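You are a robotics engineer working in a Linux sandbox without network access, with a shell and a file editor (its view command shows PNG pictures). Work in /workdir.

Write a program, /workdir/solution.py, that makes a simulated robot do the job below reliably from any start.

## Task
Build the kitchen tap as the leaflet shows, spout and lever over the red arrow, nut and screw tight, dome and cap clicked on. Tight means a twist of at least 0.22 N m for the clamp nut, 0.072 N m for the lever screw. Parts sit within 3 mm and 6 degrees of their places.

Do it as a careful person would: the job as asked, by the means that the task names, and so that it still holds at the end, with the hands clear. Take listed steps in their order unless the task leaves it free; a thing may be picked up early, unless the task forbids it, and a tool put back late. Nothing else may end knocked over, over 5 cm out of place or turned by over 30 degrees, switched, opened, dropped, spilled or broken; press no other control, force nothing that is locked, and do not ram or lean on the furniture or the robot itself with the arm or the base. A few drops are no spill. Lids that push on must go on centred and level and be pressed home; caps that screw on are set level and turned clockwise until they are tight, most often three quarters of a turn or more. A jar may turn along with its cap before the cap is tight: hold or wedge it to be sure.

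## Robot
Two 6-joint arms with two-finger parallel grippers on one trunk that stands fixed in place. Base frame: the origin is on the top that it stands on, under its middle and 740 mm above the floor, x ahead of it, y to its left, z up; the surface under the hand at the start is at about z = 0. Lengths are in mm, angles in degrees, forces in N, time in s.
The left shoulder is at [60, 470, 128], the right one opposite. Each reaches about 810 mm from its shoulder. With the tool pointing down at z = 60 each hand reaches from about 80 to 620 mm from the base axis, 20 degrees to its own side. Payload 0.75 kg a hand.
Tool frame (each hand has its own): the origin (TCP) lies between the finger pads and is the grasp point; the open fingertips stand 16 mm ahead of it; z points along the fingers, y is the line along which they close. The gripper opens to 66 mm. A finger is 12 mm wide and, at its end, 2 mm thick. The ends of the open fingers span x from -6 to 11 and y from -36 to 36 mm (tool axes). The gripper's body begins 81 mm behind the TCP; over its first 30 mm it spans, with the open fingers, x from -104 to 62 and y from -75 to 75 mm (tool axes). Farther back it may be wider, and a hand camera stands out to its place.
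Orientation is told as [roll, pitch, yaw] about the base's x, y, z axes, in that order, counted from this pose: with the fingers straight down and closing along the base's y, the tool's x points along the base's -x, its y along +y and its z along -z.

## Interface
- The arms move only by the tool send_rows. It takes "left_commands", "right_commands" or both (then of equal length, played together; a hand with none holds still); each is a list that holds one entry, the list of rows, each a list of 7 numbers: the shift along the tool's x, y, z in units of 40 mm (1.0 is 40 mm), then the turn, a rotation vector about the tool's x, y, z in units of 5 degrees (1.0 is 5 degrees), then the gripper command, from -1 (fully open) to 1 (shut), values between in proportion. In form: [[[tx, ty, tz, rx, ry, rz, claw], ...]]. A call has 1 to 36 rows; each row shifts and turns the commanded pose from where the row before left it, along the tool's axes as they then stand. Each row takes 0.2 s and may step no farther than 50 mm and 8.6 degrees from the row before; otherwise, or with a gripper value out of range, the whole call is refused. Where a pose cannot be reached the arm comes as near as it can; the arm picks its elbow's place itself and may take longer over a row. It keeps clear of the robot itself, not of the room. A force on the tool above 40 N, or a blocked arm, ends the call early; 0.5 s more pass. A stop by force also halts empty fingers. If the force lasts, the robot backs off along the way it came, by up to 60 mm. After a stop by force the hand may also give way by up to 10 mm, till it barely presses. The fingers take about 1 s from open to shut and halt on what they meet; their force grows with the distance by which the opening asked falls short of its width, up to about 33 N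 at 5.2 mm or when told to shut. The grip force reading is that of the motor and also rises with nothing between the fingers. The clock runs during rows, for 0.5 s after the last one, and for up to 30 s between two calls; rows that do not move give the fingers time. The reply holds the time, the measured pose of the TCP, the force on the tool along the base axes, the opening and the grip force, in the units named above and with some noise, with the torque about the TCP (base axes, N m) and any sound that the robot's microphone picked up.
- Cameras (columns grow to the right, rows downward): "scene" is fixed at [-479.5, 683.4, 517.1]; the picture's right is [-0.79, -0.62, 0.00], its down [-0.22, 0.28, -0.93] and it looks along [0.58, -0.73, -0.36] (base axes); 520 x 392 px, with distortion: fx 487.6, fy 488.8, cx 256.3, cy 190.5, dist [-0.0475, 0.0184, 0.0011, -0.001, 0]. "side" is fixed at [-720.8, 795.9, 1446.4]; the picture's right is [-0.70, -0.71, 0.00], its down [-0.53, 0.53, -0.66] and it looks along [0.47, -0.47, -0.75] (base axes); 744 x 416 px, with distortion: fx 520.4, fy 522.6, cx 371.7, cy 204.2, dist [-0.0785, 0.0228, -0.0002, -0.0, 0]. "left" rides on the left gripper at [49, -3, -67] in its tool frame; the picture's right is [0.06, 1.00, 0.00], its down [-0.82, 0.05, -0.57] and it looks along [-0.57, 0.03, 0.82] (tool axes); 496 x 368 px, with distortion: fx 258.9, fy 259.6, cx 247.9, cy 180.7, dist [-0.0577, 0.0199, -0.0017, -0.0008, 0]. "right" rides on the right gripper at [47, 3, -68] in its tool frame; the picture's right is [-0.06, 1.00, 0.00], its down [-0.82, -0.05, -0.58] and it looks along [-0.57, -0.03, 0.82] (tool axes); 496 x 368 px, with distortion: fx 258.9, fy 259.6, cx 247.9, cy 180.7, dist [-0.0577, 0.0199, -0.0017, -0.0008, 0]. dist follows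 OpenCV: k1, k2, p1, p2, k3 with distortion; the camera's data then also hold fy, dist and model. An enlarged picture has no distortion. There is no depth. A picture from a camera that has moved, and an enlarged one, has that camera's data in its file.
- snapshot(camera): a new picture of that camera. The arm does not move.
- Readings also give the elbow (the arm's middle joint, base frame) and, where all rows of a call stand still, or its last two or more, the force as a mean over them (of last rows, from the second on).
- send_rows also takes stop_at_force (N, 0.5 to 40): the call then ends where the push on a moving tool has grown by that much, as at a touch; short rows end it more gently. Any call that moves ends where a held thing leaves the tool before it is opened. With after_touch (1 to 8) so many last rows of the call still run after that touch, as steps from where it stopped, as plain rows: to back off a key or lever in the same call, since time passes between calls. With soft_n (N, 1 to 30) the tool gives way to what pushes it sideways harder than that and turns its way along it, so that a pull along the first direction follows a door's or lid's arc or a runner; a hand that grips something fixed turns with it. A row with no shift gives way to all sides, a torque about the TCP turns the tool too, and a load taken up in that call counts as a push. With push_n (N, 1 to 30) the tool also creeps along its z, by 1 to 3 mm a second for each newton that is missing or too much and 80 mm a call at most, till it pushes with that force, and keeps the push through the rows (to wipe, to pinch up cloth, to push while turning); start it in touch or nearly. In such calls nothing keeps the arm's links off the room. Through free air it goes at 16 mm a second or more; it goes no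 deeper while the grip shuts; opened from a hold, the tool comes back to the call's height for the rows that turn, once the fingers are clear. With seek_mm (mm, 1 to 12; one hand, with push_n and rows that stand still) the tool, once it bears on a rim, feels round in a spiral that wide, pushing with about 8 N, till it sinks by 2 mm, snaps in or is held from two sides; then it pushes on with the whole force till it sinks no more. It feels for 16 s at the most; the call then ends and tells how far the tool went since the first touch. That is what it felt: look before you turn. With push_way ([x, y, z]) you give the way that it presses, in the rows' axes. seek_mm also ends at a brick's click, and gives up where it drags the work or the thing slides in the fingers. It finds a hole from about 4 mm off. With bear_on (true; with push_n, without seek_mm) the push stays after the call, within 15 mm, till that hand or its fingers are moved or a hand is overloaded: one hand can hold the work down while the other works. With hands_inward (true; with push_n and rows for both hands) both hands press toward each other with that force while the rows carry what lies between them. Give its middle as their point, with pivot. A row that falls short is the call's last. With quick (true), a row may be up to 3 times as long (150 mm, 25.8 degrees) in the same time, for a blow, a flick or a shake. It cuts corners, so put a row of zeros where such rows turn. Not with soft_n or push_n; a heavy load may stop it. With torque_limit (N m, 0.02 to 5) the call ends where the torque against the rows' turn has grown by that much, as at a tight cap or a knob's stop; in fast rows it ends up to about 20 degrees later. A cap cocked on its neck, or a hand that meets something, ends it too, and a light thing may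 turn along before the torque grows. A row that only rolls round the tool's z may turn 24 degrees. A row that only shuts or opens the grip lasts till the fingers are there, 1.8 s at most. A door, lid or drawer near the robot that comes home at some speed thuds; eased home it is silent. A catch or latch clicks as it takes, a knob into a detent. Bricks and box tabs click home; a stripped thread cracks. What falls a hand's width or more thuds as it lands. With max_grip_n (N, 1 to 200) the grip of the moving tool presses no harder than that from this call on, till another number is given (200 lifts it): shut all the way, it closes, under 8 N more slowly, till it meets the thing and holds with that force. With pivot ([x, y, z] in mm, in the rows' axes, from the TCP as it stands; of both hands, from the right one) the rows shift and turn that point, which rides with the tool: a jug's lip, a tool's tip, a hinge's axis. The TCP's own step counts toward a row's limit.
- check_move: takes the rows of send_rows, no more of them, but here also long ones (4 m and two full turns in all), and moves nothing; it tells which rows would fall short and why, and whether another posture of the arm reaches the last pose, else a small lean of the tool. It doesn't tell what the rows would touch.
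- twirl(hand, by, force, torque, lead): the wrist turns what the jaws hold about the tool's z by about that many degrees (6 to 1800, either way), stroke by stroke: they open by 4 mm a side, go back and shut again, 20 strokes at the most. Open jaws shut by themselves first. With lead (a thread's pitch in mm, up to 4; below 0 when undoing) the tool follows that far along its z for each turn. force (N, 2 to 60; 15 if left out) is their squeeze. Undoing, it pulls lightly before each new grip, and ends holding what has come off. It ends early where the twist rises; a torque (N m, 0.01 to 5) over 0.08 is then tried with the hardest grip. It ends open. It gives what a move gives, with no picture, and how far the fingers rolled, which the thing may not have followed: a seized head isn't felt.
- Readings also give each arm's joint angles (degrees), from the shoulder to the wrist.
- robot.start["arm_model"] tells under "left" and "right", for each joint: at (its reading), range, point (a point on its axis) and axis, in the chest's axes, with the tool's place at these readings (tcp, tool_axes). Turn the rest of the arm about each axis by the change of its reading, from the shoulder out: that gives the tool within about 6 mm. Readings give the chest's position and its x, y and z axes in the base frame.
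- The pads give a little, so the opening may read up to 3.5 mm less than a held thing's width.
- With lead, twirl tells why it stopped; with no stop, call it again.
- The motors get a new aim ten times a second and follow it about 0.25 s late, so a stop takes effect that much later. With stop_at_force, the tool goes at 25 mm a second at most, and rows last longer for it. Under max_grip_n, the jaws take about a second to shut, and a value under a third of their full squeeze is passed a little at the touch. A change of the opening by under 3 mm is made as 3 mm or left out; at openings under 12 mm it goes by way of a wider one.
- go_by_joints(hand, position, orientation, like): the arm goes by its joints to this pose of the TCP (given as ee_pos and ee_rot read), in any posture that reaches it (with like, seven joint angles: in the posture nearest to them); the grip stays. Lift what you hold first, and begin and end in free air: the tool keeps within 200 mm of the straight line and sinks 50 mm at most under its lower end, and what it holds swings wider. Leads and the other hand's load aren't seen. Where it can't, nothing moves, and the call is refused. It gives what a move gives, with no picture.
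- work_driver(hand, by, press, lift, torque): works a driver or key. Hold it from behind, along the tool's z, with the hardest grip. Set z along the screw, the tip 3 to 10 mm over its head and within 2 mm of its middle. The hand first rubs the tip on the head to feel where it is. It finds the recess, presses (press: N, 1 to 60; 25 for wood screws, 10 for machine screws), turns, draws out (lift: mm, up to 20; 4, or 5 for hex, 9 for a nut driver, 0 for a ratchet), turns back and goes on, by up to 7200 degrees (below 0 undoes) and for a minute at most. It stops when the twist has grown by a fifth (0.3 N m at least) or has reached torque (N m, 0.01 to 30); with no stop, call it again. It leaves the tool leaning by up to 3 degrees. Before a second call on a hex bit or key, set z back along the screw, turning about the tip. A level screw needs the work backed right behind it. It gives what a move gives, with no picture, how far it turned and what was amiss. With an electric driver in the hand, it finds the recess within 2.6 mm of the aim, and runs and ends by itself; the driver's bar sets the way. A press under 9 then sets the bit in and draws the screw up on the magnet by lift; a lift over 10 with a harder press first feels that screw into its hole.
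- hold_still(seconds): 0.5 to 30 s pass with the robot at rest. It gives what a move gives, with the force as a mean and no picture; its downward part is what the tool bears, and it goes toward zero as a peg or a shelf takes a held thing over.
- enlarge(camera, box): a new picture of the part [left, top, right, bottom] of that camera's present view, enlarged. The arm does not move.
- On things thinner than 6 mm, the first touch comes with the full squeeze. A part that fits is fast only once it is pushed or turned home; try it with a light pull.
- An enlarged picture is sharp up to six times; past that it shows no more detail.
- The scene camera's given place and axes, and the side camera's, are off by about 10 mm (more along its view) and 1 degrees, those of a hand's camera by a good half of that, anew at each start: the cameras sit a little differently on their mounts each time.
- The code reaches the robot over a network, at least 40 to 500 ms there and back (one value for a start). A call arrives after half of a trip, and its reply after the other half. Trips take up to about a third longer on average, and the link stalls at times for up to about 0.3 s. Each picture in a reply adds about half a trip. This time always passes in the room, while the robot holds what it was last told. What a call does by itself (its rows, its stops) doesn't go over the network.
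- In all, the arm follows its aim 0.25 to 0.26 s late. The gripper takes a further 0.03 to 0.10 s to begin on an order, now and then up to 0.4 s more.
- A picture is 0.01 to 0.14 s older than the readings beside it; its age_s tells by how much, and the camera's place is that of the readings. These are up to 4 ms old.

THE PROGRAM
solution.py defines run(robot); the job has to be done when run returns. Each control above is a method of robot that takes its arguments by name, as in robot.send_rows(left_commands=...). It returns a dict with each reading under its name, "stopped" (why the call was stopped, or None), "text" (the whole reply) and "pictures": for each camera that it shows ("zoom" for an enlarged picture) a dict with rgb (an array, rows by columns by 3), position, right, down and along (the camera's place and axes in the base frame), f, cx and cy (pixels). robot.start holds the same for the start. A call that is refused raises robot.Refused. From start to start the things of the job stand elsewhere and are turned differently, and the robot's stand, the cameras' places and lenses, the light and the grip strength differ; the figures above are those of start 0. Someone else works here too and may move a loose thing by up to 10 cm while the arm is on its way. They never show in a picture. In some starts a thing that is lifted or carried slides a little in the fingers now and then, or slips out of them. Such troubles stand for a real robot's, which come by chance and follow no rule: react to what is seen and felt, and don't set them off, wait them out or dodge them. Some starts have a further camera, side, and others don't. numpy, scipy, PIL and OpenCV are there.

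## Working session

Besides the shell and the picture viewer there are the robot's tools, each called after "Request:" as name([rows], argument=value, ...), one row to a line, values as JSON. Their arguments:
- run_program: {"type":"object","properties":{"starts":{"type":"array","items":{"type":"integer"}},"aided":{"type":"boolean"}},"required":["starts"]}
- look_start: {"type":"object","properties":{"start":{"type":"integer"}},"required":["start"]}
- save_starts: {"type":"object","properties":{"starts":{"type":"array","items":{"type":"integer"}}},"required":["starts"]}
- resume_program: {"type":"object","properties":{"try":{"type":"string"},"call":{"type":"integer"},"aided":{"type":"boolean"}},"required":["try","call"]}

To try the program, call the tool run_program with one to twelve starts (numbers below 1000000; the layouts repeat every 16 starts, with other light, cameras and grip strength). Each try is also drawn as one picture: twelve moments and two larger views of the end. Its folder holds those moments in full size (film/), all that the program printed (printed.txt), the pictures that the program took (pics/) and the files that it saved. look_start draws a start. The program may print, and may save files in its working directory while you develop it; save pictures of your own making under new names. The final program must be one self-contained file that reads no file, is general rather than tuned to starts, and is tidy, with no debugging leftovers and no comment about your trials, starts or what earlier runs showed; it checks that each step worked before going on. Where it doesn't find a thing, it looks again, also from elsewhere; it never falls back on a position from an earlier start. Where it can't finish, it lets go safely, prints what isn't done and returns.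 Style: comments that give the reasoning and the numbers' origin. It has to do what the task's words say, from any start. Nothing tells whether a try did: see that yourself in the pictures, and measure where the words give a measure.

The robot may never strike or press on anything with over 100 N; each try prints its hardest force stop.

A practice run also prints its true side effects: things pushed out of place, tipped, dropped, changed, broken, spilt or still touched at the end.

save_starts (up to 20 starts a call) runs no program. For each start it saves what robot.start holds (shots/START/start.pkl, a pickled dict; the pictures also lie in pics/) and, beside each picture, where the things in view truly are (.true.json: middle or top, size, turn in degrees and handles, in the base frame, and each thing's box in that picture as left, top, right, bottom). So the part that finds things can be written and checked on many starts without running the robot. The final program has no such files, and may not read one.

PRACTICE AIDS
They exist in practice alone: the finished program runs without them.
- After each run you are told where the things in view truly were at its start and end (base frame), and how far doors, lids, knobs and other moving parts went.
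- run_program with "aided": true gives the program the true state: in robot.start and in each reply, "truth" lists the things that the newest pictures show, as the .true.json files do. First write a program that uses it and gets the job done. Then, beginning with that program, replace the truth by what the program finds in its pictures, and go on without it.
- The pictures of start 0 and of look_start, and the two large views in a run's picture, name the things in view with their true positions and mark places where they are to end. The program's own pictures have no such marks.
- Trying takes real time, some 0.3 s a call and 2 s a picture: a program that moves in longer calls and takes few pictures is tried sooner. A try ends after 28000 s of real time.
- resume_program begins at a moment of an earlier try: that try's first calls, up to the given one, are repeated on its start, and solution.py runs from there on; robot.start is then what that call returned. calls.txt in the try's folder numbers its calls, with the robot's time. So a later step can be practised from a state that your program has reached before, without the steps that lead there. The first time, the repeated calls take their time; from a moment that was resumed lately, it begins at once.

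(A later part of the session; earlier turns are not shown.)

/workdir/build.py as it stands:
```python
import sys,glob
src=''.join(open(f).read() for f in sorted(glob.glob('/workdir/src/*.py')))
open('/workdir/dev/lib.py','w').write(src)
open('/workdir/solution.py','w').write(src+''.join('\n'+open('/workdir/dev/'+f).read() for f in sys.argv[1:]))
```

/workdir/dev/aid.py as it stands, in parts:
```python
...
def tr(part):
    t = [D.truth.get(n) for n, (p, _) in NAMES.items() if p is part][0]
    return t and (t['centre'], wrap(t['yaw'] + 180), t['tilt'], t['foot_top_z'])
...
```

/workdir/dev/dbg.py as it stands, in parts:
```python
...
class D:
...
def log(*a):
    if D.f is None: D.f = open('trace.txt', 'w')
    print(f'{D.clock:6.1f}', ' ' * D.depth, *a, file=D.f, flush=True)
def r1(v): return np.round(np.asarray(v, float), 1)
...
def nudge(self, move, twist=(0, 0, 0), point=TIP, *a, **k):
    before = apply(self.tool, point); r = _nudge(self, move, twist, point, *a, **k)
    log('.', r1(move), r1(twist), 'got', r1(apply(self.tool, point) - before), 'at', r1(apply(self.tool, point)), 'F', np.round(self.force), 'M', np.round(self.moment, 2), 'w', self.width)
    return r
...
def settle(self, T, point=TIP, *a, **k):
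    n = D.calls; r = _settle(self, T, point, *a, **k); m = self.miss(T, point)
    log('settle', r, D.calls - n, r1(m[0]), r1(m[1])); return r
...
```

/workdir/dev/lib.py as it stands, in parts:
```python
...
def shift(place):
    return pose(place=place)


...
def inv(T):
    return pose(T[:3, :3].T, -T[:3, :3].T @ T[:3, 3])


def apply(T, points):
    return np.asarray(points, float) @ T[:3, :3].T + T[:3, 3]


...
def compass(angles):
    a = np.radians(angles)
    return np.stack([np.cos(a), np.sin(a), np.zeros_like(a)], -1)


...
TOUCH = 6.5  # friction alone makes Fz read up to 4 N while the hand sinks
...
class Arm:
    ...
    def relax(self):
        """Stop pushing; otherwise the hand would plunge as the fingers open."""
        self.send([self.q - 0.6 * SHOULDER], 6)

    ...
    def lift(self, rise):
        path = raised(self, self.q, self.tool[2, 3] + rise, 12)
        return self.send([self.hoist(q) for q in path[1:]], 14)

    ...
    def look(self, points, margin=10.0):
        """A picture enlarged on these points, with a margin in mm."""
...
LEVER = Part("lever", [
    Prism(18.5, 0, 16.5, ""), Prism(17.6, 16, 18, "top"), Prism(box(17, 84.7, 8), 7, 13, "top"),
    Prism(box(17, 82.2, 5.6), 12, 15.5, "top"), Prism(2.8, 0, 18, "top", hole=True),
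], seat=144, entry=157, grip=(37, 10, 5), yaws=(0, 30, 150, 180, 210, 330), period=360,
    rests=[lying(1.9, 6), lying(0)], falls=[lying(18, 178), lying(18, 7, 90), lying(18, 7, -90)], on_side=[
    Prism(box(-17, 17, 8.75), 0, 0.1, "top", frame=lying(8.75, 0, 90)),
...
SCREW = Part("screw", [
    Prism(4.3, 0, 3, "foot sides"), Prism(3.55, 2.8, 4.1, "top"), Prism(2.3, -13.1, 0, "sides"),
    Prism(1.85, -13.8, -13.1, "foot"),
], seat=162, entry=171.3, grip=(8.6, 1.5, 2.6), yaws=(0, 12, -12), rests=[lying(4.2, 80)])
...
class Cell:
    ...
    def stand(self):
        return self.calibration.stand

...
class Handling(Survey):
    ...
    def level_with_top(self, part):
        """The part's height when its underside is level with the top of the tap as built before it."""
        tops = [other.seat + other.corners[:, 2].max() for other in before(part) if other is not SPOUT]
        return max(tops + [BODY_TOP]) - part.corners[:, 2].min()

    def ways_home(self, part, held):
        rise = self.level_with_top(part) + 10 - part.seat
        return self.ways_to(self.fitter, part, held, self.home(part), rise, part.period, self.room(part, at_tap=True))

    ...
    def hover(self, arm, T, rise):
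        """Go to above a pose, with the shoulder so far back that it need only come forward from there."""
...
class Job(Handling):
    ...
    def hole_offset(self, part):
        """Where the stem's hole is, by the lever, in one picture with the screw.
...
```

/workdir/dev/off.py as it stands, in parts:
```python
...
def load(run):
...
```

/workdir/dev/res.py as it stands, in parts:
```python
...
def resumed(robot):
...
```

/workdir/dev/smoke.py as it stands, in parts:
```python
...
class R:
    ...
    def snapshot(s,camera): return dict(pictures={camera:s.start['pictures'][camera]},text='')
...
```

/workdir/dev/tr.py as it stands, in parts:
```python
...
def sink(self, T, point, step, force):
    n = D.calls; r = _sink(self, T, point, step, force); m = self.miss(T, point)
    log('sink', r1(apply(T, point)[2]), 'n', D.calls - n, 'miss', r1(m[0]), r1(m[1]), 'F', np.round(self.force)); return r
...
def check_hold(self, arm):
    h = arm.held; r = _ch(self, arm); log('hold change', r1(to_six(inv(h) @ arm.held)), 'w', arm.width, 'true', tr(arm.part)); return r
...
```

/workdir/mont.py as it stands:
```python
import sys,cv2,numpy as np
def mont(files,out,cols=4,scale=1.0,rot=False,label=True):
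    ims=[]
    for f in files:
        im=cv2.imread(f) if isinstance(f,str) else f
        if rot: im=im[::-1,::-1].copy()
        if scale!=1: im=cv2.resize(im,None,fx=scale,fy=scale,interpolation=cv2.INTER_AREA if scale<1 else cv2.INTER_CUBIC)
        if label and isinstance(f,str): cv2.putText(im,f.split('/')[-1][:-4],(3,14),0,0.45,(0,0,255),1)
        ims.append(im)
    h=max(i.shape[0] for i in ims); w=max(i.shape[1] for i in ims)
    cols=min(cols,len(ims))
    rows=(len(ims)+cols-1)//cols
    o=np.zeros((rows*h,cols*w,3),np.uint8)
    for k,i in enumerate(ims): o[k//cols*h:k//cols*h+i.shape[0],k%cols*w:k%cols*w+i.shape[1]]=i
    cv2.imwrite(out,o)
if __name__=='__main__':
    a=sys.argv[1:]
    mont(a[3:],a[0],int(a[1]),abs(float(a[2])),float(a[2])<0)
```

```bash
cd /workdir && sed -n 150,316p src/75_survey.py; wc -l runs/052_start242/calls.txt; awk '{c=$4; if(c=="send_rows"){n++} else {if(n>8) print "run of",n,"send_rows ending at call",$1,$2; n=0}}' runs/052_start242/calls.txt | tail -8
```

```text
        yaws = range(0, 360, 5) if long else range(0, part.period or 1, 10)
        poses = [over(place, part, shift(place) @ rest) for rest in rests]
        return fit_lying(view, part, [guess for T in poses for guess in swung(part, T, yaws)])

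    ways = {part: [part.rests] + [[fall] for fall in part.falls if part is lost] for part in parts}
    part, fit = best_of(view, [(part, max((fit_as(part, rests) for rests in ways[part]), key=worth)) for part in parts])
    least = 0.62 if part is not CAP else 0.78 if place[2] > GAP_TOP else 0.68  # the slab's dark spots look like the cap
    return (part, fit.pose) if fit.share > least and fit.count > 20 else None


def extent(part):
    """How far round its mark a picture has to reach to tell what the part is and how it is turned."""
    return {SPOUT: 130, LEVER: 90, SCREW: 22}.get(part, 42)


class Survey(Cell):
    """Finds the parts: pictures from high up give leads, and a closer look settles each."""

    def __init__(self, robot):
        super().__init__(robot)
        self.bench_top = None  # where on the bench a part can lie
        self.first_seen = {}

    @property
    def fitter(self):
        """Only the nearer arm reaches the top of the tap with its fingers upright."""
        return self.nearest(self.stand[:3, 3])[0]

    def on_tap(self, part):
        T = self.places.get(part)
        return T is not None and np.linalg.norm((T - self.stand)[:2, 3]) < 5 and T[2, 3] > SLAB_TOP - 3

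    def forget(self, part):
        self.last_seen[part] = self.places.pop(part)[:3, 3]

    def lose(self, part, why):
        self.forget(part)
        raise Trouble(f"the {part.name} {why}")

    def solids(self, places):
        return ([apply(T, solid) for part, T in places.items() for solid in part.solids]
                + [apply(self.stand, piece.hull) for piece in (SLAB, BODY)])

    def map_bench(self):
        self.first_seen = self.places | self.first_seen
        clutter, self.bench_top = map_clutter(self.overviews, self.solids(self.first_seen), self.body)
        rests = [np.r_[T[:2, 3], -3] for T in self.first_seen.values() if T[2, 3] > 9]  # hidden under raised parts
        self.clutter = np.vstack([clutter] + rests)

    def lead(self, part, places, tried):
        """The first of these places that is untried and has room for the part, or None."""
        room = self.room(clutter=part is SCREW)  # the larger parts count as clutter themselves till they are found
        for place in places:
            x, y, level = apply(inv(self.stand), place)
            if (self.bench_top[tuple(((place[:2] - BENCH_CORNER) / CUBE[:2]).astype(int))]
                    and SLAB.holds([(x, y, 1)])[0] == (level > 0) and math.hypot(x, y) > BODY_RADIUS + part.span / 2
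                    and min(np.linalg.norm(place - arm.chain.shoulder) for arm in self.arms) < 680  # in reach
                    and room.distance(place + grid(0, 0, np.arange(12, 61, 4))).min() > 10
                    and all(np.linalg.norm(place - other) > 12 for other in tried)):
                return place
        return None

    def loose(self, sought):
        """The part that is sought, and those that could be taken for it."""
        return [part for part in PARTS if part is sought or not (part is SCREW or self.on_tap(part))]

    def inspect(self, place, sought):
        """Look closely at a place, from several sides if need be, and note whichever part lies there."""
        misses, loose = 0, self.loose(sought)
        for slant in (0, -12, 10, -22, 20):
            distances = np.arange(170 + extent(sought), 420, 50)
            middle = place + Z * sought.mark.clip(0)
            if misses < 2 and (arm := self.face(middle, distances, [PLUMB + slant])):
                view = arm.look(middle, extent(sought))
                part, T = identify(view, place, loose, sought if sought in self.first_seen else None) or (None, None)
                if part is None or part.toppled(T) and self.room(part, clutter=False).distance(T[:3, 3]) < 10:
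                    misses += 1
                elif extent(part) != extent(sought):
                    sought = part
                elif (T := with_heading(view, part, T)) is not None:
                    self.places[part] = T
                    return

    def search(self, parts, views, tried, levels=(0,)):
        likely = {}
        for part in (part for part in parts if part not in self.places):
            scored = list(likely_places(views, part, levels))
            if part in self.first_seen and part.falls:
                scored += changed_places(views, self.solids(self.places), self.room())
            if part in self.first_seen and part in self.last_seen:  # what was lost has seldom gone far
                scored = [(score - min(0.25, math.dist(place[:2], self.last_seen[part][:2]) / 500), place)
                          for score, place in scored]
            likely[part] = [place for _, place in sorted(scored, key=lambda item: -item[0])]
        for _ in range(4):
            leads = [(part, place) for part in likely
                     if part not in self.places and (place := self.lead(part, likely[part], tried)) is not None]
            for part, place in sorted(leads, key=lambda lead: -lead[1][1]):  # one arm's side, then the other's
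                if part not in self.places and all(np.linalg.norm(place - other) > 12 for other in tried):
                    tried.append(place)
                    self.last_seen.setdefault(part, place)
                    self.inspect(place, part)
        if self.places.keys() - self.first_seen.keys() - {SCREW}:
            self.map_bench()

    def screens(self, part, T):
        """The slab, if a part at T is so low that it can get under it."""
        plate = np.maximum(SLAB.hull, [-np.inf, -np.inf, GAP_TOP])
        return [apply(self.stand, plate)] * bool(apply(T, part.corners)[:, 2].max() < GAP_TOP)

    def peer_under(self, part, edge):
        """Look at the foot of one edge of the slab from outside, since from above the slab hides it."""
        middle, outward = apply(self.stand, edge), self.stand[:3, :3] @ unit(edge)
        if not (arm := self.face(middle, (200, 240, 280), (-25, -15, -5, 5), outward)):
            return
        leads = sorted(likely_places([arm.look(middle, 75)], part, (0,), 0.25), key=lambda lead: -lead[0])
        places = [place for _, place in leads if abs((place - middle) @ outward) < 35 and math.dist(place, middle) < 85]
        for place in places[:3]:
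            view = arm.look(place, extent(part))
            view.screens = self.screens(part, part.rests[0])
            found, T = identify(view, place, self.loose(part)) or (None, None)
            if found is part and (T := with_heading(view, part, T)) is not None:
                self.places[part] = T
                return

    def locate(self, part):
        """If a part is missing, look where it last was, round the tap, over all the bench, and under the slab."""
        near, tap = self.last_seen.get(part, self.stand[:3, 3])[:2], self.stand[:2, 3]
        around, tried = 130 * compass(np.arange(45, 360, 90))[:, :2], []
        for spots in ([near], near + around, tap + around, LOOKOUTS, LOOKOUTS * [1, 1.3] + [-60, 0]):
            if part not in self.places:
                self.search([part], self.scan(spots), tried, (0, SLAB_TOP))
        for edge in (Y * SLAB_SIDE, -Y * SLAB_SIDE, X * SLAB_FRONT, X * SLAB_BACK):
            if part not in self.places:
                self.peer_under(part, edge)
        return part in self.places

    def survey(self):
        large = [part for part in PARTS if part is not SCREW]
        self.map_bench()
        self.search(large, self.details, [])
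        for part in large:
            self.locate(part)
        # From above, anything may be as tall as the driver; views from the side tell its true height.
        tall = self.clutter[(self.clutter[:, 2] == 10 * CUBE[2]) & (np.abs(self.clutter[:, 1]) < 440)]
        for _ in range(3):
            if len(tall):
                same = np.linalg.norm(tall - tall[np.abs(tall[:, 1]).argmin()], axis=1) < 140
                middle, tall = tall[same].mean(0), tall[~same]
                self.overviews += self.tour(self.nearest(middle)[0], middle, (260, 330), (-15, 5), 4)
        self.map_bench()
        self.search([SCREW], self.details, [])
        self.locate(SCREW)

    def relook(self, arm, part):
        """Fit a part afresh from where the arm is."""
        T = self.places[part]
        view = arm.look(apply(T, part.corners), 10)
        view.screens = self.screens(part, T)
        yaws = (0, -5, 5, -10, 10, -15, 15) if part.period or part is SCREW else (0,)
        _, fit = best_of(view, [(part, fit_lying(view, part, swung(part, T, yaws)))])
        if fit.share < 0.5:
            self.lose(part, "is not where it was")
        self.places[part] = same_way(part, fit.pose, T)
        if (part is CARTRIDGE or part.toppled(T)) and (seen := with_heading(view, part, self.places[part])) is not None:
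            self.places[part] = seen
        if np.linalg.norm(rotvec(inv(T) @ self.places[part])) > 10:
            raise Trouble(f"the {part.name} has turned")
3386 runs/052_start242/calls.txt
run of 9 send_rows ending at call 656 979.1
run of 30 send_rows ending at call 693 1027.2
run of 9 send_rows ending at call 707 1049.3
run of 14 send_rows ending at call 724 1073.0
run of 17 send_rows ending at call 758 1126.3
run of 15 send_rows ending at call 776 1150.7
run of 21 send_rows ending at call 805 1189.7
run of 186 send_rows ending at call 997 1436.3
```

```bash
cd /workdir && cat src/60_room.py src/70_cell.py
```

```text
# ---------------------------------------------------------------- keeping clear of things

@functools.lru_cache(None)
def hand_balls(opening):
    """The hand as balls (x, y, z, radius); those far from the tips are padded, since they stray more."""
    balls = [(55, 0, -75, 18), (35, 0, -80, 14), (-50, 0, -125, 22), (-100, 12, -127, 36), (-100, -12, -127, 36)]
    balls += [(0, y, -97, 24) for y in range(-60, 61, 20)] + [(0, 0, z, 42) for z in (-125, -160, -200)]
    for back in (1, 4, 8, 13, 19, 27, 37, 49, 62, 76):
        (far, inner, z), _, (near, outer, _), _ = finger_section(opening, back)
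        near, half = near + 0.13 * back, (outer - inner) / 2
        for x in np.linspace(far + half, near - half, 4):
            balls += [(x, side * (inner + half), z, half + 0.07 * back) for side in (1, -1)]
    return np.array(balls, float)


def arm_balls(arm, q, opening, load=None):
    """Centres and radii of balls round the forearm, the hand and the points that it carries."""
    links = arm.chain.links(q + arm.zeros)
    elbow, wrist = (apply(arm.base @ links[k], arm.chain.points[k]) for k in (2, 4))
    balls = hand_balls(round(opening))
    if load is not None:
        balls = np.vstack([balls, np.c_[load, np.ones(len(load))]])
    centres = apply(arm.base @ links[-1] @ arm.chain.tool, balls[:, :3])
    return np.vstack([centres, np.linspace(elbow, wrist, 10)]), np.r_[balls[:, 3], np.full(10, 38)]


def load_of(part, held):
    return None if part is None else apply(held, part.skin[::max(1, len(part.skin) // 150)])


class Room:
    """Everything that an arm must not touch, as a cloud of points over the bench."""

    def __init__(self, cloud):
        self.tree = cKDTree(cloud)

    def distance(self, points, limit=80):
        return np.minimum(self.tree.query(points, distance_upper_bound=limit)[0], limit)

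    def gap(self, arm, q, opening, load=None, bench=True):
        centres, radii = arm_balls(arm, q, opening, load)
        free = self.distance(centres) - radii
        above = (centres[:, 2] - radii)[bench | (radii > 6)]  # fingertips have to come down to the bench
        return min(free.min(), above.min())

    def gap_along(self, arm, path, load):
        gaps = []
        for a, b in zip(path, path[1:]):
            count = 2 + int(np.abs(b - a) @ [10, 10, 8, 4, 4, 2] / 25)  # mm that the hand moves per degree
            gaps += [self.gap(arm, q, arm.width, load) for q in np.linspace(a, b, count)]
        return min(gaps)

    def route(self, arm, end):
        """Up, across and down, at the lowest height that leaves room for the arm's 20 mm of play."""
        load, routes = load_of(arm.part, arm.held), []
        for height in (0, 110, 160, 210, 250, 290, 330, 380):
            up, down = raised(arm, arm.q, height), raised(arm, end, height)[::-1]
            gap = min(self.gap_along(arm, [up[-1], down[0]], load),
                      self.gap_along(arm, [arm.q] + up, load) + 22, self.gap_along(arm, down + [end], load) + 22)
            routes.append((gap - height / 100, up[1:] + down))
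            if gap > 22:
                return routes[-1][1]
        gap, path = max(routes, key=lambda route: route[0])
        if gap < 4:
            raise Trouble(f"the {arm.side} arm has no clear way")
        return path


def raised(arm, q, height, step=40):
    """Joint angles from q up to a height: straight up while that is in reach, then by the shoulder."""
    path = [q]
    while len(path) < 12 and (T := arm.tool_at(path[-1]))[2, 3] < height - 5:
        rise = min(step, height - T[2, 3])
        q = arm.solve(shift(Z * rise) @ T)
        path.append(path[-1] - SHOULDER * rise / 9 if q is None else q)
    return path


def effort(a, b):
    """Roughly the seconds between two postures."""
    return (np.abs(a - b) * [1.6, 1.6, 1.3, 1, 1, 1]).max() / 36


def attitude(yaw, pitch=0.0):
    """Fingers down, turned by yaw; a positive pitch swings them towards the camera's side."""
    return turn(Z * yaw) @ DOWN @ turn(Y * pitch)


def viewpoints(arm, target, distance, pitch):
    """Postures that have the target in the upper half of the picture, where the fingers never are."""
    sight = apply(arm.mount, distance * unit(np.array([0, -0.2, 1])))
    for yaw in range(0, 360, 15):
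        q = arm.solve(shift(target) @ attitude(yaw, pitch) @ shift(-sight), spare=6)
        if q is not None and q[2] > 30 and abs(q[3]) < 80:
            yield q


PLUMB = 24  # the pitch at which such a viewpoint is straight above its target


# ---------------------------------------------------------------- the two arms on their bench

# Spots from above which the hand cameras, between them, see all of the bench that is in reach.
LOOKOUTS = np.array([(x, side * y) for side in (1, -1)
                     for x, y in ((400, 110), (190, 90), (130, 260), (390, 320), (540, 230))])


def grid(xs, ys, zs):
    return np.stack(np.meshgrid(xs, ys, zs, indexing="ij"), -1).reshape(-1, 3).astype(float)


def robot_cloud(arms):
    """The post in the middle, which leans backwards, and the arms' feet."""
    pieces = [Prism(52, 0, 50, ""), Prism(40, 50, 120, ""), Prism(22, 0, 500, "", frame=shift(Z * 100) @ turn(Y * -15))]
    for arm in arms:
        foot = shift(arm.chain.shoulder * [1, 1, 0])
        pieces += [Prism(radius, 0, height, "", frame=foot) for radius, height in ((108, 8), (68, 85), (55, 170))]
    return np.vstack([piece.skin()[::2] for piece in pieces])


class Cell:
    """What is known of the bench, and how the arms get about on it."""

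    def __init__(self, robot):
        self.robot = robot
        self.arms = [Arm(robot, "left"), Arm(robot, "right")]
        self.body = robot_cloud(self.arms)
        # Until the bench has been seen, the hands stay as high as they start, and higher over its far end.
        ys = np.arange(-600, 600, 20)
        self.clutter = np.vstack([grid(np.arange(0, 520, 20), ys, 215), grid(np.arange(520, 800, 20), ys, 270)])
        self.calibration = self.busy = None
        self.places, self.last_seen = {}, {}  # the pose of each part found; where a missing one was
        self.overviews, self.details = [], []

    @property
    def stand(self):
        return self.calibration.stand

    def nearest(self, place):
        return sorted(self.arms, key=lambda arm: np.linalg.norm(arm.chain.shoulder - place))

    def other(self, arm):
        return self.arms[arm is self.arms[0]]

    def home(self, part):
        return self.stand @ shift(Z * part.seat)

    def room(self, but=None, built=(), at_tap=False, clutter=True):
        """What is in the way, but for one part; with some parts as if built on, or without the tap's column."""
        places = self.places | {part: self.home(part) for part in built}
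        skins = [apply(T @ turn(Z * yaw), part.skin) for part, T in places.items() if part is not but
                 for yaw in ((0, -3, 3) if part is SPOUT else (0,))]  # the spout swivels as the work goes on
        cloud = np.vstack([self.body] + [self.clutter] * clutter + skins)
        if self.calibration:  # the slab is sunk a little, so that fingertips can come down on it
            slab = SLAB.skin()[~GAP.holds(SLAB.skin())]
            cloud = np.vstack([cloud, apply(self.stand, np.vstack([slab - 3 * Z, BODY.skin()]))])
        if at_tap:
            cloud = cloud[np.linalg.norm(cloud[:, :2] - self.stand[:2, 3], axis=1) > np.where(cloud[:, 2] > 52, 31, 60)]
        return Room(cloud)

    def drive(self, arm, q):
        if arm is not self.busy:  # a stop of one arm also resets the other one's command
            self.busy = arm
            arm.resync()
        arm.follow(self.room().route(arm, q))

    def park(self, arm):
        """Fold an arm up in front of its own shoulder, out of the other one's way."""
        parked = np.array([8.0, -22, 0, 0, 0, 0]) + [0, 0, 95, 0, 100, 0]
        if np.abs(arm.q - parked)[:3].max() > 8:
            self.drive(arm, parked)

    def travel(self, arm, q):
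        if arm.tool_at(q)[1, 3] * np.sign(arm.chain.shoulder[1]) < 380:
            self.park(self.other(arm))
        self.drive(arm, q)

    def clear_viewpoints(self, arm, target, distances, pitches):
        """Viewpoints with room for the arm, in the order of these pitches and distances, then by nearness."""
        room, load = self.room(), load_of(arm.part, arm.held)
        for pitch, distance in itertools.product(pitches, distances):
            for q in sorted(viewpoints(arm, target, distance, pitch), key=lambda q: effort(q, arm.q)):
                if room.gap(arm, q, FULL_OPENING, load) > 25:
                    yield q

    def face(self, target, distances, pitches, side=None):
        """Take an arm to where it sees the target, from any side or about this one. Returns that arm, or None."""
        for arm in self.nearest(target):
            for q in self.clear_viewpoints(arm, target, distances, pitches):
                if side is None or unit(((arm.tool_at(q) @ arm.mount)[:3, 3] - target) * [1, 1, 0]) @ side > 0.85:
                    arm.opening = FULL_OPENING
                    self.travel(arm, q)
                    return arm
        return None

    def tour(self, arm, target, distances, pitches, count):
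        """Whole pictures of a target, from postures as unlike each other as can be."""
        options = np.array(list(self.clear_viewpoints(arm, target, distances, pitches)))
        chosen = [arm.q]
        for _ in range(min(count, len(options))):
            apart = np.linalg.norm((options[:, None] - chosen) * [3, 2, 1.5, 1, 1.5, 0.6], axis=2).min(1)
            chosen.append(options[apart.argmax()])
        for q in sorted(chosen[1:], key=lambda q: q[5] * -np.sign(arm.q[5])):
            self.travel(arm, q)
            yield arm.picture((0, 0), (1, 1))

    def scan(self, spots):
        """From high over each spot, keep one whole picture, and return four enlarged enough to show a screw."""
        details = []
        for spot in spots:
            if arm := self.face(np.r_[spot, 0], (365, 400), PLUMB + np.array([0, -8, 8, -18, 18])):
                self.overviews.append(arm.picture((0, 0), (1, 1)))
                corners = itertools.product((0.07, 0.47), (0, 0.4))
                details += [arm.picture(corner, np.add(corner, 0.46)) for corner in corners]
        return details

    def views_of_red(self):
        """Further pictures of each red patch so far, from several sides."""
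        for middle in [middle for view in self.overviews for middle in red_patches(view)]:
            yield from self.tour(self.nearest(middle)[0], middle, (330,), (PLUMB, 8), 3)

    def find_stand(self):
        for view in itertools.chain(self.overviews, self.views_of_red()):
            found = spot_stand(view)
            if found is not None:
                self.calibration = Calibration(self.arms, pose(rot(Z * heading(found)), found[:3, 3] * [1, 1, 0]))
                self.calibration.add_stand(view, 30)
                return
        raise Trouble("the stand with the tap body is nowhere in sight")

    def calibrate(self, arm, distances, pitches, count):
        good = 0
        for overview in self.tour(arm, apply(self.stand, Z * 80), distances, pitches, count):
            self.overviews.append(overview)
            view = arm.look(apply(self.stand, np.vstack([SLAB.hull[4:], BODY.hull])), 25 if good < 2 else 8)
            good += self.calibration.add_stand(view, 70 if good < 3 else 20)

    def get_bearings(self):
        self.details = self.scan(LOOKOUTS)
        self.find_stand()
        for arm in self.arms[::-1]:
            any(self.calibration.add_fingers(view, 36) for view in self.overviews if view.arm is arm)
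            for _ in range(4):
                if self.calibration.add_fingers(arm.look(apply(arm.tool, finger_outline(arm.width).points), 4), 8):
                    break
                self.calibrate(arm, (300, 360), (-10, 10, 30), 1)
            self.calibrate(arm, (280, 340, 400), (-15, 0, 15, 30), 6)
```

```bash
cd /workdir && python3 - <<'EOF'
L=[l.split() for l in open('runs/052_start242/calls.txt')]
run=[];pic=0;prev=0
for n,t,_,c in L:
    t=float(t)
    if c=='enlarge':
        pic+=1
        if int(n)>997 and (len(run)>=4 or any(d<1.6 and k=='send_rows' for _,d,k in run)): print('pic',pic,t,[(a,round(b,1),k[0]) for a,b,k in run])
        run=[]
    else: run.append((n,t-prev,c))
    prev=t
EOF
ls runs/052_start242/pics | wc -l; df -h /workdir | tail -1
```

```text
pic 226 1604.1 [('1096', 9.6, 's'), ('1097', 1.3, 's')]
pic 286 1727.6 [('1186', 1.5, 'g'), ('1187', 5.2, 's'), ('1188', 1.0, 'g'), ('1189', 5.1, 's')]
pic 366 1914.5 [('1311', 1.5, 's'), ('1312', 1.4, 's'), ('1313', 1.8, 's'), ('1314', 3.5, 's'), ('1315', 1.0, 'g'), ('1316', 5.1, 's')]
pic 427 2063.1 [('1410', 10.0, 's'), ('1411', 1.2, 's')]
pic 567 2371.6 [('1624', 1.5, 's'), ('1625', 1.4, 's'), ('1626', 1.9, 's'), ('1627', 3.6, 's'), ('1628', 1.0, 'g'), ('1629', 5.1, 's')]
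pic 752 2801.7 [('1920', 8.8, 's'), ('1921', 1.6, 's')]
pic 768 2848.8 [('1943', 1.7, 's'), ('1944', 1.5, 's'), ('1945', 1.8, 's'), ('1946', 3.4, 's'), ('1947', 1.0, 'g'), ('1948', 5.1, 's')]
pic 829 3006.8 [('2046', 9.8, 's'), ('2047', 1.2, 's')]
pic 891 3135.7 [('2140', 6.4, 's'), ('2141', 1.0, 'g'), ('2142', 8.1, 's'), ('2143', 3.0, 's')]
pic 969 3308.6 [('2259', 1.5, 's'), ('2260', 1.4, 's'), ('2261', 1.9, 's'), ('2262', 3.4, 's'), ('2263', 1.0, 'g'), ('2264', 5.1, 's')]
pic 1004 3416.4 [('2321', 8.7, 's'), ('2322', 1.4, 's')]
pic 1094 3622.2 [('2461', 1.6, 'g'), ('2462', 3.9, 's'), ('2463', 1.0, 'g'), ('2464', 5.2, 's')]
pic 1170 3784.3 [('2574', 1.5, 's'), ('2575', 1.4, 's'), ('2576', 1.9, 's'), ('2577', 3.7, 's'), ('2578', 1.1, 'g'), ('2579', 5.0, 's')]
pic 1208 3877.6 [('2638', 8.6, 's'), ('2639', 1.2, 's')]
pic 1371 4219.5 [('2880', 1.5, 's'), ('2881', 1.5, 's'), ('2882', 1.8, 's'), ('2883', 3.4, 's'), ('2884', 1.1, 'g'), ('2885', 5.0, 's')]
pic 1493 4520.0 [('3080', 1.2, 's'), ('3081', 1.6, 's'), ('3082', 1.8, 's'), ('3083', 1.9, 's')]
3396
/dev/vda        252G  6.2G   75G   8% /
```

```bash
cd /workdir && sed -n 3068,3090p runs/052_start242/calls.txt; python3 - <<'EOF'
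import glob,os,json,cv2,sys
sys.path.insert(0,'dev')
from mont import mont
fs=sorted([f for f in glob.glob('runs/052_start242/pics/*.png') if not os.path.basename(f).startswith('000')],key=lambda f:int(os.path.basename(f).split('_')[0]))
ims=[]
for f in fs[1487:1495]:
    j=json.load(open(f[:-3]+'json')); print(f,{k:j[k] for k in j if k in('position','along','down')} or j)
    im=cv2.imread(f); cv2.putText(im,os.path.basename(f),(3,20),0,.7,(0,0,255),2); ims.append(im)
mont(ims,'v/a.png',4,.8)
EOF
```

```text
3068 4494.8 s enlarge
3069 4495.3 s enlarge
3070 4495.8 s enlarge
3071 4496.2 s enlarge
3072 4504.1 s send_rows
3073 4505.1 s go_by_joints
3074 4507.4 s send_rows
3075 4507.6 s enlarge
3076 4509.6 s send_rows
3077 4509.9 s enlarge
3078 4512.9 s send_rows
3079 4513.2 s enlarge
3080 4514.4 s send_rows
3081 4516.0 s send_rows
3082 4517.8 s send_rows
3083 4519.7 s send_rows
3084 4520.0 s enlarge
3085 4520.4 s enlarge
3086 4520.9 s enlarge
3087 4521.4 s enlarge
3088 4521.8 s enlarge
3089 4524.9 s send_rows
3090 4525.2 s enlarge
runs/052_start242/pics/3153_zoom.png {'position': [517.1, -245.4, 383.5], 'down': [-0.9177, 0.367, 0.1523], 'along': [-0.131, 0.0827, -0.988]}
runs/052_start242/pics/3154_zoom.png {'position': [517.1, -245.4, 383.5], 'down': [-0.9177, 0.367, 0.1523], 'along': [-0.131, 0.0827, -0.988]}
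runs/052_start242/pics/3158_zoom.png {'position': [252.9, 344.9, 194.5], 'down': [0.9744, 0.011, 0.2247], 'along': [0.2247, 0.0058, -0.9744]}
runs/052_start242/pics/3160_zoom.png {'position': [217.0, 354.3, 185.7], 'down': [0.8918, -0.22, 0.3953], 'along': [0.3858, -0.0864, -0.9185]}
runs/052_start242/pics/3162_zoom.png {'position': [279.5, 347.5, 150.4], 'down': [0.9996, 0.0231, -0.0198], 'along': [-0.0201, 0.0141, -0.9997]}
runs/052_start242/pics/3167_zoom.png {'position': [269.3, 340.1, 357.1], 'down': [0.9446, 0.264, 0.1953], 'along': [0.1821, 0.0739, -0.9805]}
runs/052_start242/pics/3168_zoom.png {'position': [269.3, 340.1, 357.1], 'down': [0.9446, 0.264, 0.1954], 'along': [0.1821, 0.0739, -0.9805]}
runs/052_start242/pics/3169_zoom.png {'position': [269.3, 340.1, 357.1], 'down': [0.9446, 0.264, 0.1954], 'along': [0.1821, 0.0739, -0.9805]}
```

View /workdir/v/a.png

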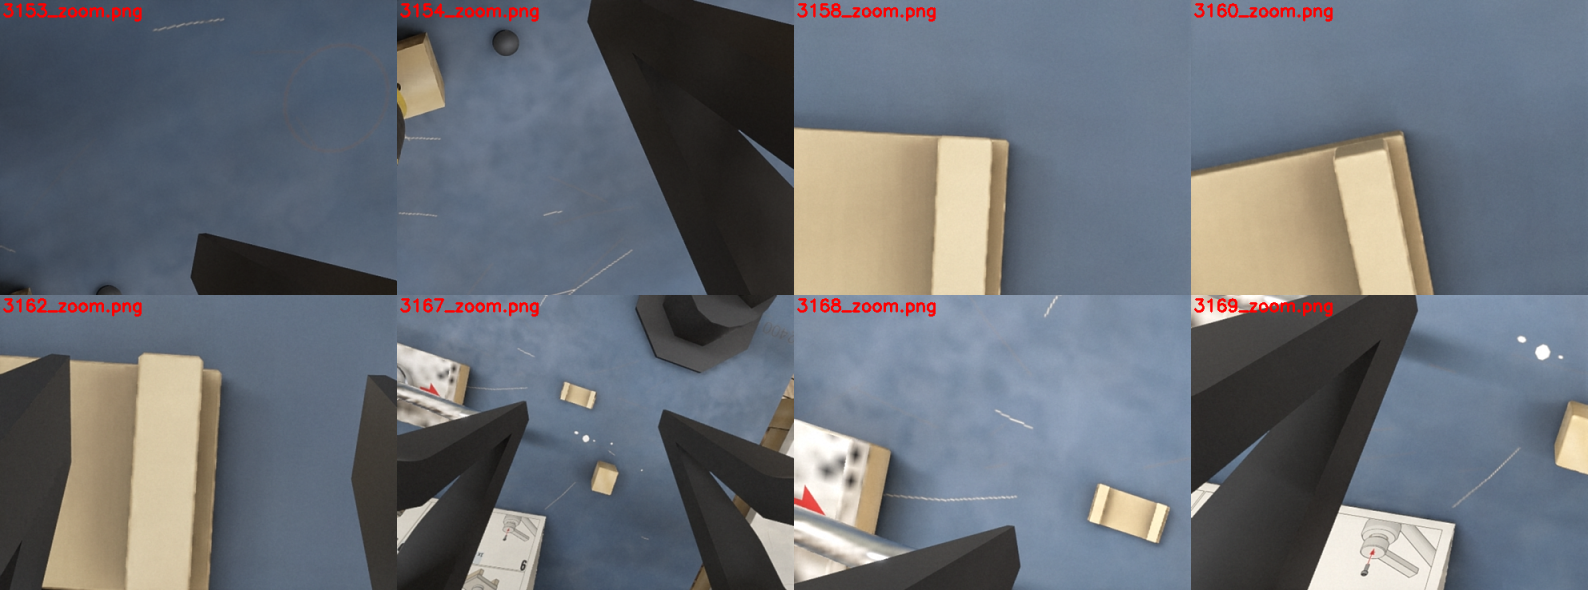

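```bash
cd /workdir && cat > solution.py <<'EOF'
def run(robot):
    s = robot.start
    print({k: s[k] for k in s if k.startswith("left_")}, s.get("stopped"))
    print([l for l in s["text"].split("\n") if "stop" in l])
    r = robot.snapshot(camera="scene")
    for t in r.get("truth", []):
        if t["name"] in ("lever screw", "tap lever"):
            print(t)
EOF
```

```text
(no output)
```

Request:
resume_program(try="052_start242", call=897, aided=true)

```text
start 242: the program ran to its end; ended at 1311 s after 1 calls; force stops 1, the hardest at 40 N; side effects: none; picture: runs/058_start242/film.png
truly, at the start (base frame, mm): base ring middle [159.0, 105.0, 5.0], turned 6.0 degrees; tap spout middle [444.0, 126.0, 28.0], turned -96.0 degrees; slip ring middle [265.0, 320.0, 15.0], turned -90.0 degrees; tap cartridge middle [409.0, -65.0, 33.0], turned 70.0 degrees; tap lever middle [295.0, -122.0, 7.0], turned 66.0 degrees; clamp nut middle [383.0, -225.0, 7.0], turned 61.0 degrees; dome cover middle [211.0, -181.0, 12.0], turned -175.0 degrees; lever screw middle [300.0, 176.0, 4.0], turned 25.0 degrees; lever cap middle [455.0, -282.0, 5.0], turned 128.0 degrees; cross screwdriver middle [459.0, -185.0, 106.0], turned 92.0 degrees; leaflet middle [625.0, 129.0, 133.0], turned -84.0 degrees
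truly, at the end (base frame, mm): base ring middle [329.0, 60.0, 55.0], turned 90.0 degrees; tap spout middle [329.0, 143.0, 102.0], turned -89.0 degrees; slip ring middle [330.0, 60.0, 109.0], turned -46.0 degrees; tap cartridge middle [329.0, 58.0, 124.0], turned -85.0 degrees; tap lever middle [327.0, 93.0, 151.0], turned -85.0 degrees; dome cover middle [330.0, 60.0, 124.0], turned 60.0 degrees; lever screw middle [54.0, 359.0, 3.0], turned -116.0 degrees; lever cap middle [455.0, -282.0, 5.0], turned 128.0 degrees; cross screwdriver middle [459.0, -185.0, 106.0], turned 92.0 degrees; leaflet middle [625.0, 129.0, 133.0], turned -84.0 degrees
{'left_ee_pos': [329.7, 61.4, 182.7], 'left_ee_rot': [-0.2, -0.4, 108.2], 'left_force': [5.9, -8.4, 1.7], 'left_mean force': [3.65, -5.5, 1.26], 'left_moment': [0.12, 0.03, 0.01], 'left_width': 0.0, 'left_grasp_force': 7.7, 'left_joint angles': [56.7, 27.4, 0.0, 59.6, -0.3, 93.2, 164.9], 'left_elbow': [165.1, 310.1, 366.9]} None
['stops so far: 1, the hardest at 40 N']
{'name': 'tap lever', 'centre': [327.0, 93.0, 151.0], 'size': [103.0, 37.0, 18.0], 'yaw': -85.0, 'tilt': 4, 'foot_top_z': [138.0, 164.0]}
{'name': 'lever screw', 'centre': [54.0, 359.0, 3.0], 'size': [9.0, 9.0, 18.0], 'yaw': -116.0, 'tilt': 80, 'foot_top_z': [-4.0, 11.0]}
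```

Request:
resume_program(try="052_start242", call=873, aided=true)

```text
start 242: the program ran to its end; ended at 1283 s after 1 calls; force stops 0; side effects: none; picture: runs/059_start242/film.png
truly, at the start (base frame, mm): base ring middle [159.0, 105.0, 5.0], turned 6.0 degrees; tap spout middle [444.0, 126.0, 28.0], turned -96.0 degrees; slip ring middle [265.0, 320.0, 15.0], turned -90.0 degrees; tap cartridge middle [409.0, -65.0, 33.0], turned 70.0 degrees; tap lever middle [295.0, -122.0, 7.0], turned 66.0 degrees; clamp nut middle [383.0, -225.0, 7.0], turned 61.0 degrees; dome cover middle [211.0, -181.0, 12.0], turned -175.0 degrees; lever screw middle [300.0, 176.0, 4.0], turned 25.0 degrees; lever cap middle [455.0, -282.0, 5.0], turned 128.0 degrees; cross screwdriver middle [459.0, -185.0, 106.0], turned 92.0 degrees; leaflet middle [625.0, 129.0, 133.0], turned -84.0 degrees
truly, at the end (base frame, mm): base ring middle [329.0, 60.0, 55.0], turned 90.0 degrees; tap spout middle [329.0, 143.0, 102.0], turned -89.0 degrees; slip ring middle [330.0, 60.0, 109.0], turned -46.0 degrees; tap cartridge middle [330.0, 59.0, 124.0], turned -91.0 degrees; tap lever middle [331.0, 94.0, 151.0], turned -91.0 degrees; dome cover middle [330.0, 60.0, 124.0], turned 60.0 degrees; lever screw middle [332.0, 61.0, 165.0], turned 66.0 degrees; lever cap middle [455.0, -282.0, 5.0], turned 128.0 degrees; cross screwdriver middle [459.0, -185.0, 106.0], turned 92.0 degrees; leaflet middle [625.0, 129.0, 133.0], turned -84.0 degrees
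{'left_ee_pos': [329.2, 61.7, 182.9], 'left_ee_rot': [-0.3, 0.0, 108.2], 'left_force': [-1.4, 3.1, -3.5], 'left_mean force': [-2.37, 4.2, -2.8], 'left_moment': [-0.18, -0.07, 0.0], 'left_width': 25.0, 'left_grasp_force': 0.0, 'left_joint angles': [56.7, 26.9, 0.0, 60.3, -0.3, 92.6, 164.9], 'left_elbow': [164.1, 312.1, 367.9]} None
[]
{'name': 'tap lever', 'centre': [331.0, 94.0, 151.0], 'size': [103.0, 37.0, 18.0], 'yaw': -91.0, 'tilt': 4, 'foot_top_z': [138.0, 164.0]}
{'name': 'lever screw', 'centre': [332.0, 61.0, 165.0], 'size': [9.0, 9.0, 18.0], 'yaw': 66.0, 'tilt': 25, 'foot_top_z': [154.0, 175.0]}
```

Request:
resume_program(try="052_start242", call=875, aided=true)

```text
start 242: the program ran to its end; ended at 1286 s after 1 calls; force stops 1, the hardest at 40 N; side effects: none; picture: runs/060_start242/film.png
truly, at the start (base frame, mm): base ring middle [159.0, 105.0, 5.0], turned 6.0 degrees; tap spout middle [444.0, 126.0, 28.0], turned -96.0 degrees; slip ring middle [265.0, 320.0, 15.0], turned -90.0 degrees; tap cartridge middle [409.0, -65.0, 33.0], turned 70.0 degrees; tap lever middle [295.0, -122.0, 7.0], turned 66.0 degrees; clamp nut middle [383.0, -225.0, 7.0], turned 61.0 degrees; dome cover middle [211.0, -181.0, 12.0], turned -175.0 degrees; lever screw middle [300.0, 176.0, 4.0], turned 25.0 degrees; lever cap middle [455.0, -282.0, 5.0], turned 128.0 degrees; cross screwdriver middle [459.0, -185.0, 106.0], turned 92.0 degrees; leaflet middle [625.0, 129.0, 133.0], turned -84.0 degrees
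truly, at the end (base frame, mm): base ring middle [329.0, 60.0, 55.0], turned 90.0 degrees; tap spout middle [329.0, 143.0, 102.0], turned -89.0 degrees; slip ring middle [330.0, 60.0, 109.0], turned -46.0 degrees; tap cartridge middle [329.0, 58.0, 124.0], turned -85.0 degrees; tap lever middle [327.0, 93.0, 151.0], turned -85.0 degrees; dome cover middle [330.0, 60.0, 124.0], turned 60.0 degrees; lever screw middle [54.0, 359.0, 3.0], turned -116.0 degrees; lever cap middle [455.0, -282.0, 5.0], turned 128.0 degrees; cross screwdriver middle [459.0, -185.0, 106.0], turned 92.0 degrees; leaflet middle [625.0, 129.0, 133.0], turned -84.0 degrees
{'left_ee_pos': [333.2, 64.2, 182.9], 'left_ee_rot': [-1.2, -0.2, 108.5], 'left_force': [-0.3, 1.2, -1.6], 'left_mean force': [-1.36, 2.2, -0.99], 'left_moment': [-0.07, -0.02, 0.0], 'left_width': 25.0, 'left_grasp_force': 0.0, 'left_joint angles': [56.5, 27.0, 0.0, 60.3, -1.2, 92.6, 165.0], 'left_elbow': [164.1, 312.1, 367.9]} None
['stops so far: 1, the hardest at 40 N']
{'name': 'tap lever', 'centre': [327.0, 93.0, 151.0], 'size': [103.0, 37.0, 18.0], 'yaw': -85.0, 'tilt': 4, 'foot_top_z': [138.0, 164.0]}
{'name': 'lever screw', 'centre': [54.0, 359.0, 3.0], 'size': [9.0, 9.0, 18.0], 'yaw': -116.0, 'tilt': 80, 'foot_top_z': [-4.0, 11.0]}
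```

```bash
cd /workdir; cat dev/x13.py | cut -c1-250; cat dev/mkres.py | cut -c1-250; grep -h "put_on(screw)" runs/049_*/trace.txt; grep -l "put_on(screw)" runs/049_*/trace.txt
```

```text
def main(robot):
    c = resumed(robot); c.busy = c.fitter; real = c.home
    for yaw in (5, -4, 2.5, -2.5):
        c.home = lambda p: real(p) @ turn(Z * yaw * (p is SPOUT))
        c.try_to(c.point, SPOUT, tries=2); log('SET', yaw, tr(SPOUT))
        c.home = real
        c.try_to(c.point, SPOUT, tries=2); log('BACK', tr(SPOUT))
    c.try_to(c.point, LEVER, tries=2); c.stand_back(); print(c.setbacks, c.faults)
"""mkres.py RUN CALL -> dev/res.py: state to resume from"""
import sys,pickle,base64,zlib
run='/workdir/runs/'+sys.argv[1]; n=int(sys.argv[2])
L=pickle.load(open(run+'/log.pkl','rb')); S=pickle.load(open(run+'/state.pkl','rb'))
start={k:v for k,v in L[0][2].items() if k!='truth'}; truth={}
for _,_,r in L[:n+1]:
    for t in r.get('truth',[]): truth[t['name']]=t
last=[r for _,_,r in L[:n+1] if 'left_ee_pos' in r][-1]
st=dict(start=start,last={k:v for k,v in last.items() if k!='truth'},errors=S['errors'],stand=S['stand'],truth=truth,snap=S.get('snaps',{}).get(n+1),clutter=S['clutter'].astype('int16'))
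open('/workdir/dev/res.py','w').write('import base64, zlib\nRES = pickle.loads(zlib.decompress(base64.b85decode(%r)))\n'%base64.b85encode(zlib.compress(pickle.dumps(st)))+'''
def resumed(robot):
    robot.start = RES['start']; D.L[0] = ('start', {}, copy.deepcopy(RES['start']))
    for n, p in robot.start['pictures'].items(): p['rgb'] = np.zeros((392, 520, 3) if n == 'scene' else (368, 496, 3), np.uint8)
    c = Job(robot); D.truth = RES['truth'] | D.truth; c.calibration = Calibration(c.arms, RES['stand']); c.clutter = RES['clutter'].astype(float)
    for a in c.arms: a.set_errors(RES['errors'][a.side]); a.read(RES['last']); a.aim = a.q.copy(); a.opening = a.width
    s = RES['snap']; by = {p.name: p for p in PARTS}
    if s:
        for a in c.arms: a.aim, a.opening, p, a.held = s[a.side]; a.part = by.get(p)
        c.places = {by[n]: T for n, T in s['places'].items()}; c.done = [by[n] for n in s['done']]
    else:
        aided_survey(c)
        for a in c.arms: a.resync()
    return c
''')
print(L[n][0],L[n][2].get('clock'),bool(st['snap']))
 825.3  put_on(screw) #687
 870.8  put_on(screw) #715
1043.8  put_on(screw) #777
1102.0  put_on(screw) #817
1107.7  put_on(screw) #739
 907.7  put_on(screw) #752
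1187.4  put_on(screw) #934
1306.3  put_on(screw) #797
1075.3  put_on(screw) #728
 994.5  put_on(screw) #750
 917.6  put_on(screw) #698
runs/049_start224/trace.txt
runs/049_start225/trace.txt
runs/049_start226/trace.txt
runs/049_start227/trace.txt
runs/049_start228/trace.txt
runs/049_start229/trace.txt
runs/049_start230/trace.txt
runs/049_start231/trace.txt
runs/049_start232/trace.txt
runs/049_start233/trace.txt
```

```bash
cd /workdir && cat > dev/x14.py <<'EOF'
def stir(c, deep):
    arm = c.fitter; foot = apply(arm.held, Z * SCREW.corners[:, 2].min())
    spiral = compass(np.arange(15) * 60) * np.linspace(0, 2.4, 15)[:, None].clip(None, 2.0)
    hs = []
    for step in np.diff(spiral, axis=0):
        h = (arm.tool @ arm.held)[2, 3]; hs.append(round(h - 13.8, 1))
        if h < deep: break
        arm.nudge(step - Z * 0.5 * (arm.force[2] < TOUCH), point=foot)
    log('STIR', hs)
def main(robot):
    c = resumed(robot); c.busy = arm = c.fitter; part = SCREW
    top, foot = c.level_with_top(part), Z * part.corners[:, 2].min()
    def state(tag):
        arm.look([apply(c.stand, Z * 168)], 22)
        log(tag, 'est', r1(apply(arm.tool @ arm.held, foot) - c.stand[:3, 3]), 'F', np.round(arm.force), 'w', arm.width, 'true', tr(part), 'lever', tr(LEVER), 'v', len(D.views) - 1)
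    for k in list(range(8)) + [None] * 2:
        aside, goals = np.zeros(3), c.ways_home(part, arm.held)
        at = lambda height: shift(aside + Z * (height - part.seat)) @ goals[0] @ inv(arm.held)
        c.hover(arm, at(top - 10), 24); c.check_hold(arm)
        arm.settle(at(top + 9), apply(arm.held, foot), across=1.0, tries=5); c.check_hold(arm)
        aside = c.hole_offset(part) + (0 if k is None else 1.2 * compass(np.array([k * 135.]))[0])
        arm.sink(at(part.entry - 5), apply(arm.held, foot), 0.9, TOUCH); state(f'X{k} down')
        h = (arm.tool @ arm.held)[2, 3]
        if part.entry - 4 < h < part.entry + 1: stir(c, part.entry - 4); state(f'X{k} stirred')
        arm.relax(); arm.lift(top + 10 - h)
EOF
python3 dev/mkres.py 049_start224 686 && python3 build.py dbg.py aid.py tr.py res.py x14.py
```

```text
enlarge None True
```

Request:
resume_program(try="049_start224", call=686, aided=true)

```text
start 224: the program ran to its end; ended at 1064 s after 314 calls; force stops 0; side effects: tap screw is still touched; picture: runs/061_start224/film.png
truly, at the start (base frame, mm): base ring middle [141.0, 1.0, 5.0], turned -170.0 degrees; tap spout middle [290.0, 313.0, 43.0], turned -90.0 degrees; slip ring middle [165.0, 322.0, 15.0], turned -89.0 degrees; tap cartridge middle [228.0, -172.0, 33.0], turned -131.0 degrees; tap lever middle [315.0, -24.0, 7.0], turned -67.0 degrees; clamp nut middle [339.0, 98.0, 7.0], turned 77.0 degrees; dome cover middle [39.0, -275.0, 12.0], turned 120.0 degrees; lever screw middle [152.0, 98.0, 4.0], turned -6.0 degrees; lever cap middle [241.0, -255.0, 5.0], turned 145.0 degrees; cross screwdriver middle [359.0, -184.0, 106.0], turned 92.0 degrees; leaflet middle [508.0, 70.0, 133.0], turned -84.0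 degrees
truly, at the end (base frame, mm): base ring middle [230.0, 59.0, 55.0], turned 118.0 degrees; tap spout middle [230.0, 144.0, 101.0], turned -90.0 degrees; slip ring middle [230.0, 61.0, 109.0], turned -60.0 degrees; tap cartridge middle [230.0, 58.0, 124.0], turned -89.0 degrees; tap lever middle [229.0, 93.0, 151.0], turned -89.0 degrees; clamp nut middle [230.0, 60.0, 122.0], turned 8.0 degrees; dome cover middle [230.0, 60.0, 124.0], turned 166.0 degrees; lever screw middle [226.0, 61.0, 176.0], turned -99.0 degrees; lever cap middle [241.0, -255.0, 5.0], turned 145.0 degrees; cross screwdriver middle [359.0, -184.0, 106.0], turned 92.0 degrees; leaflet middle [508.0, 70.0, 133.0], turned -84.0 degrees
```

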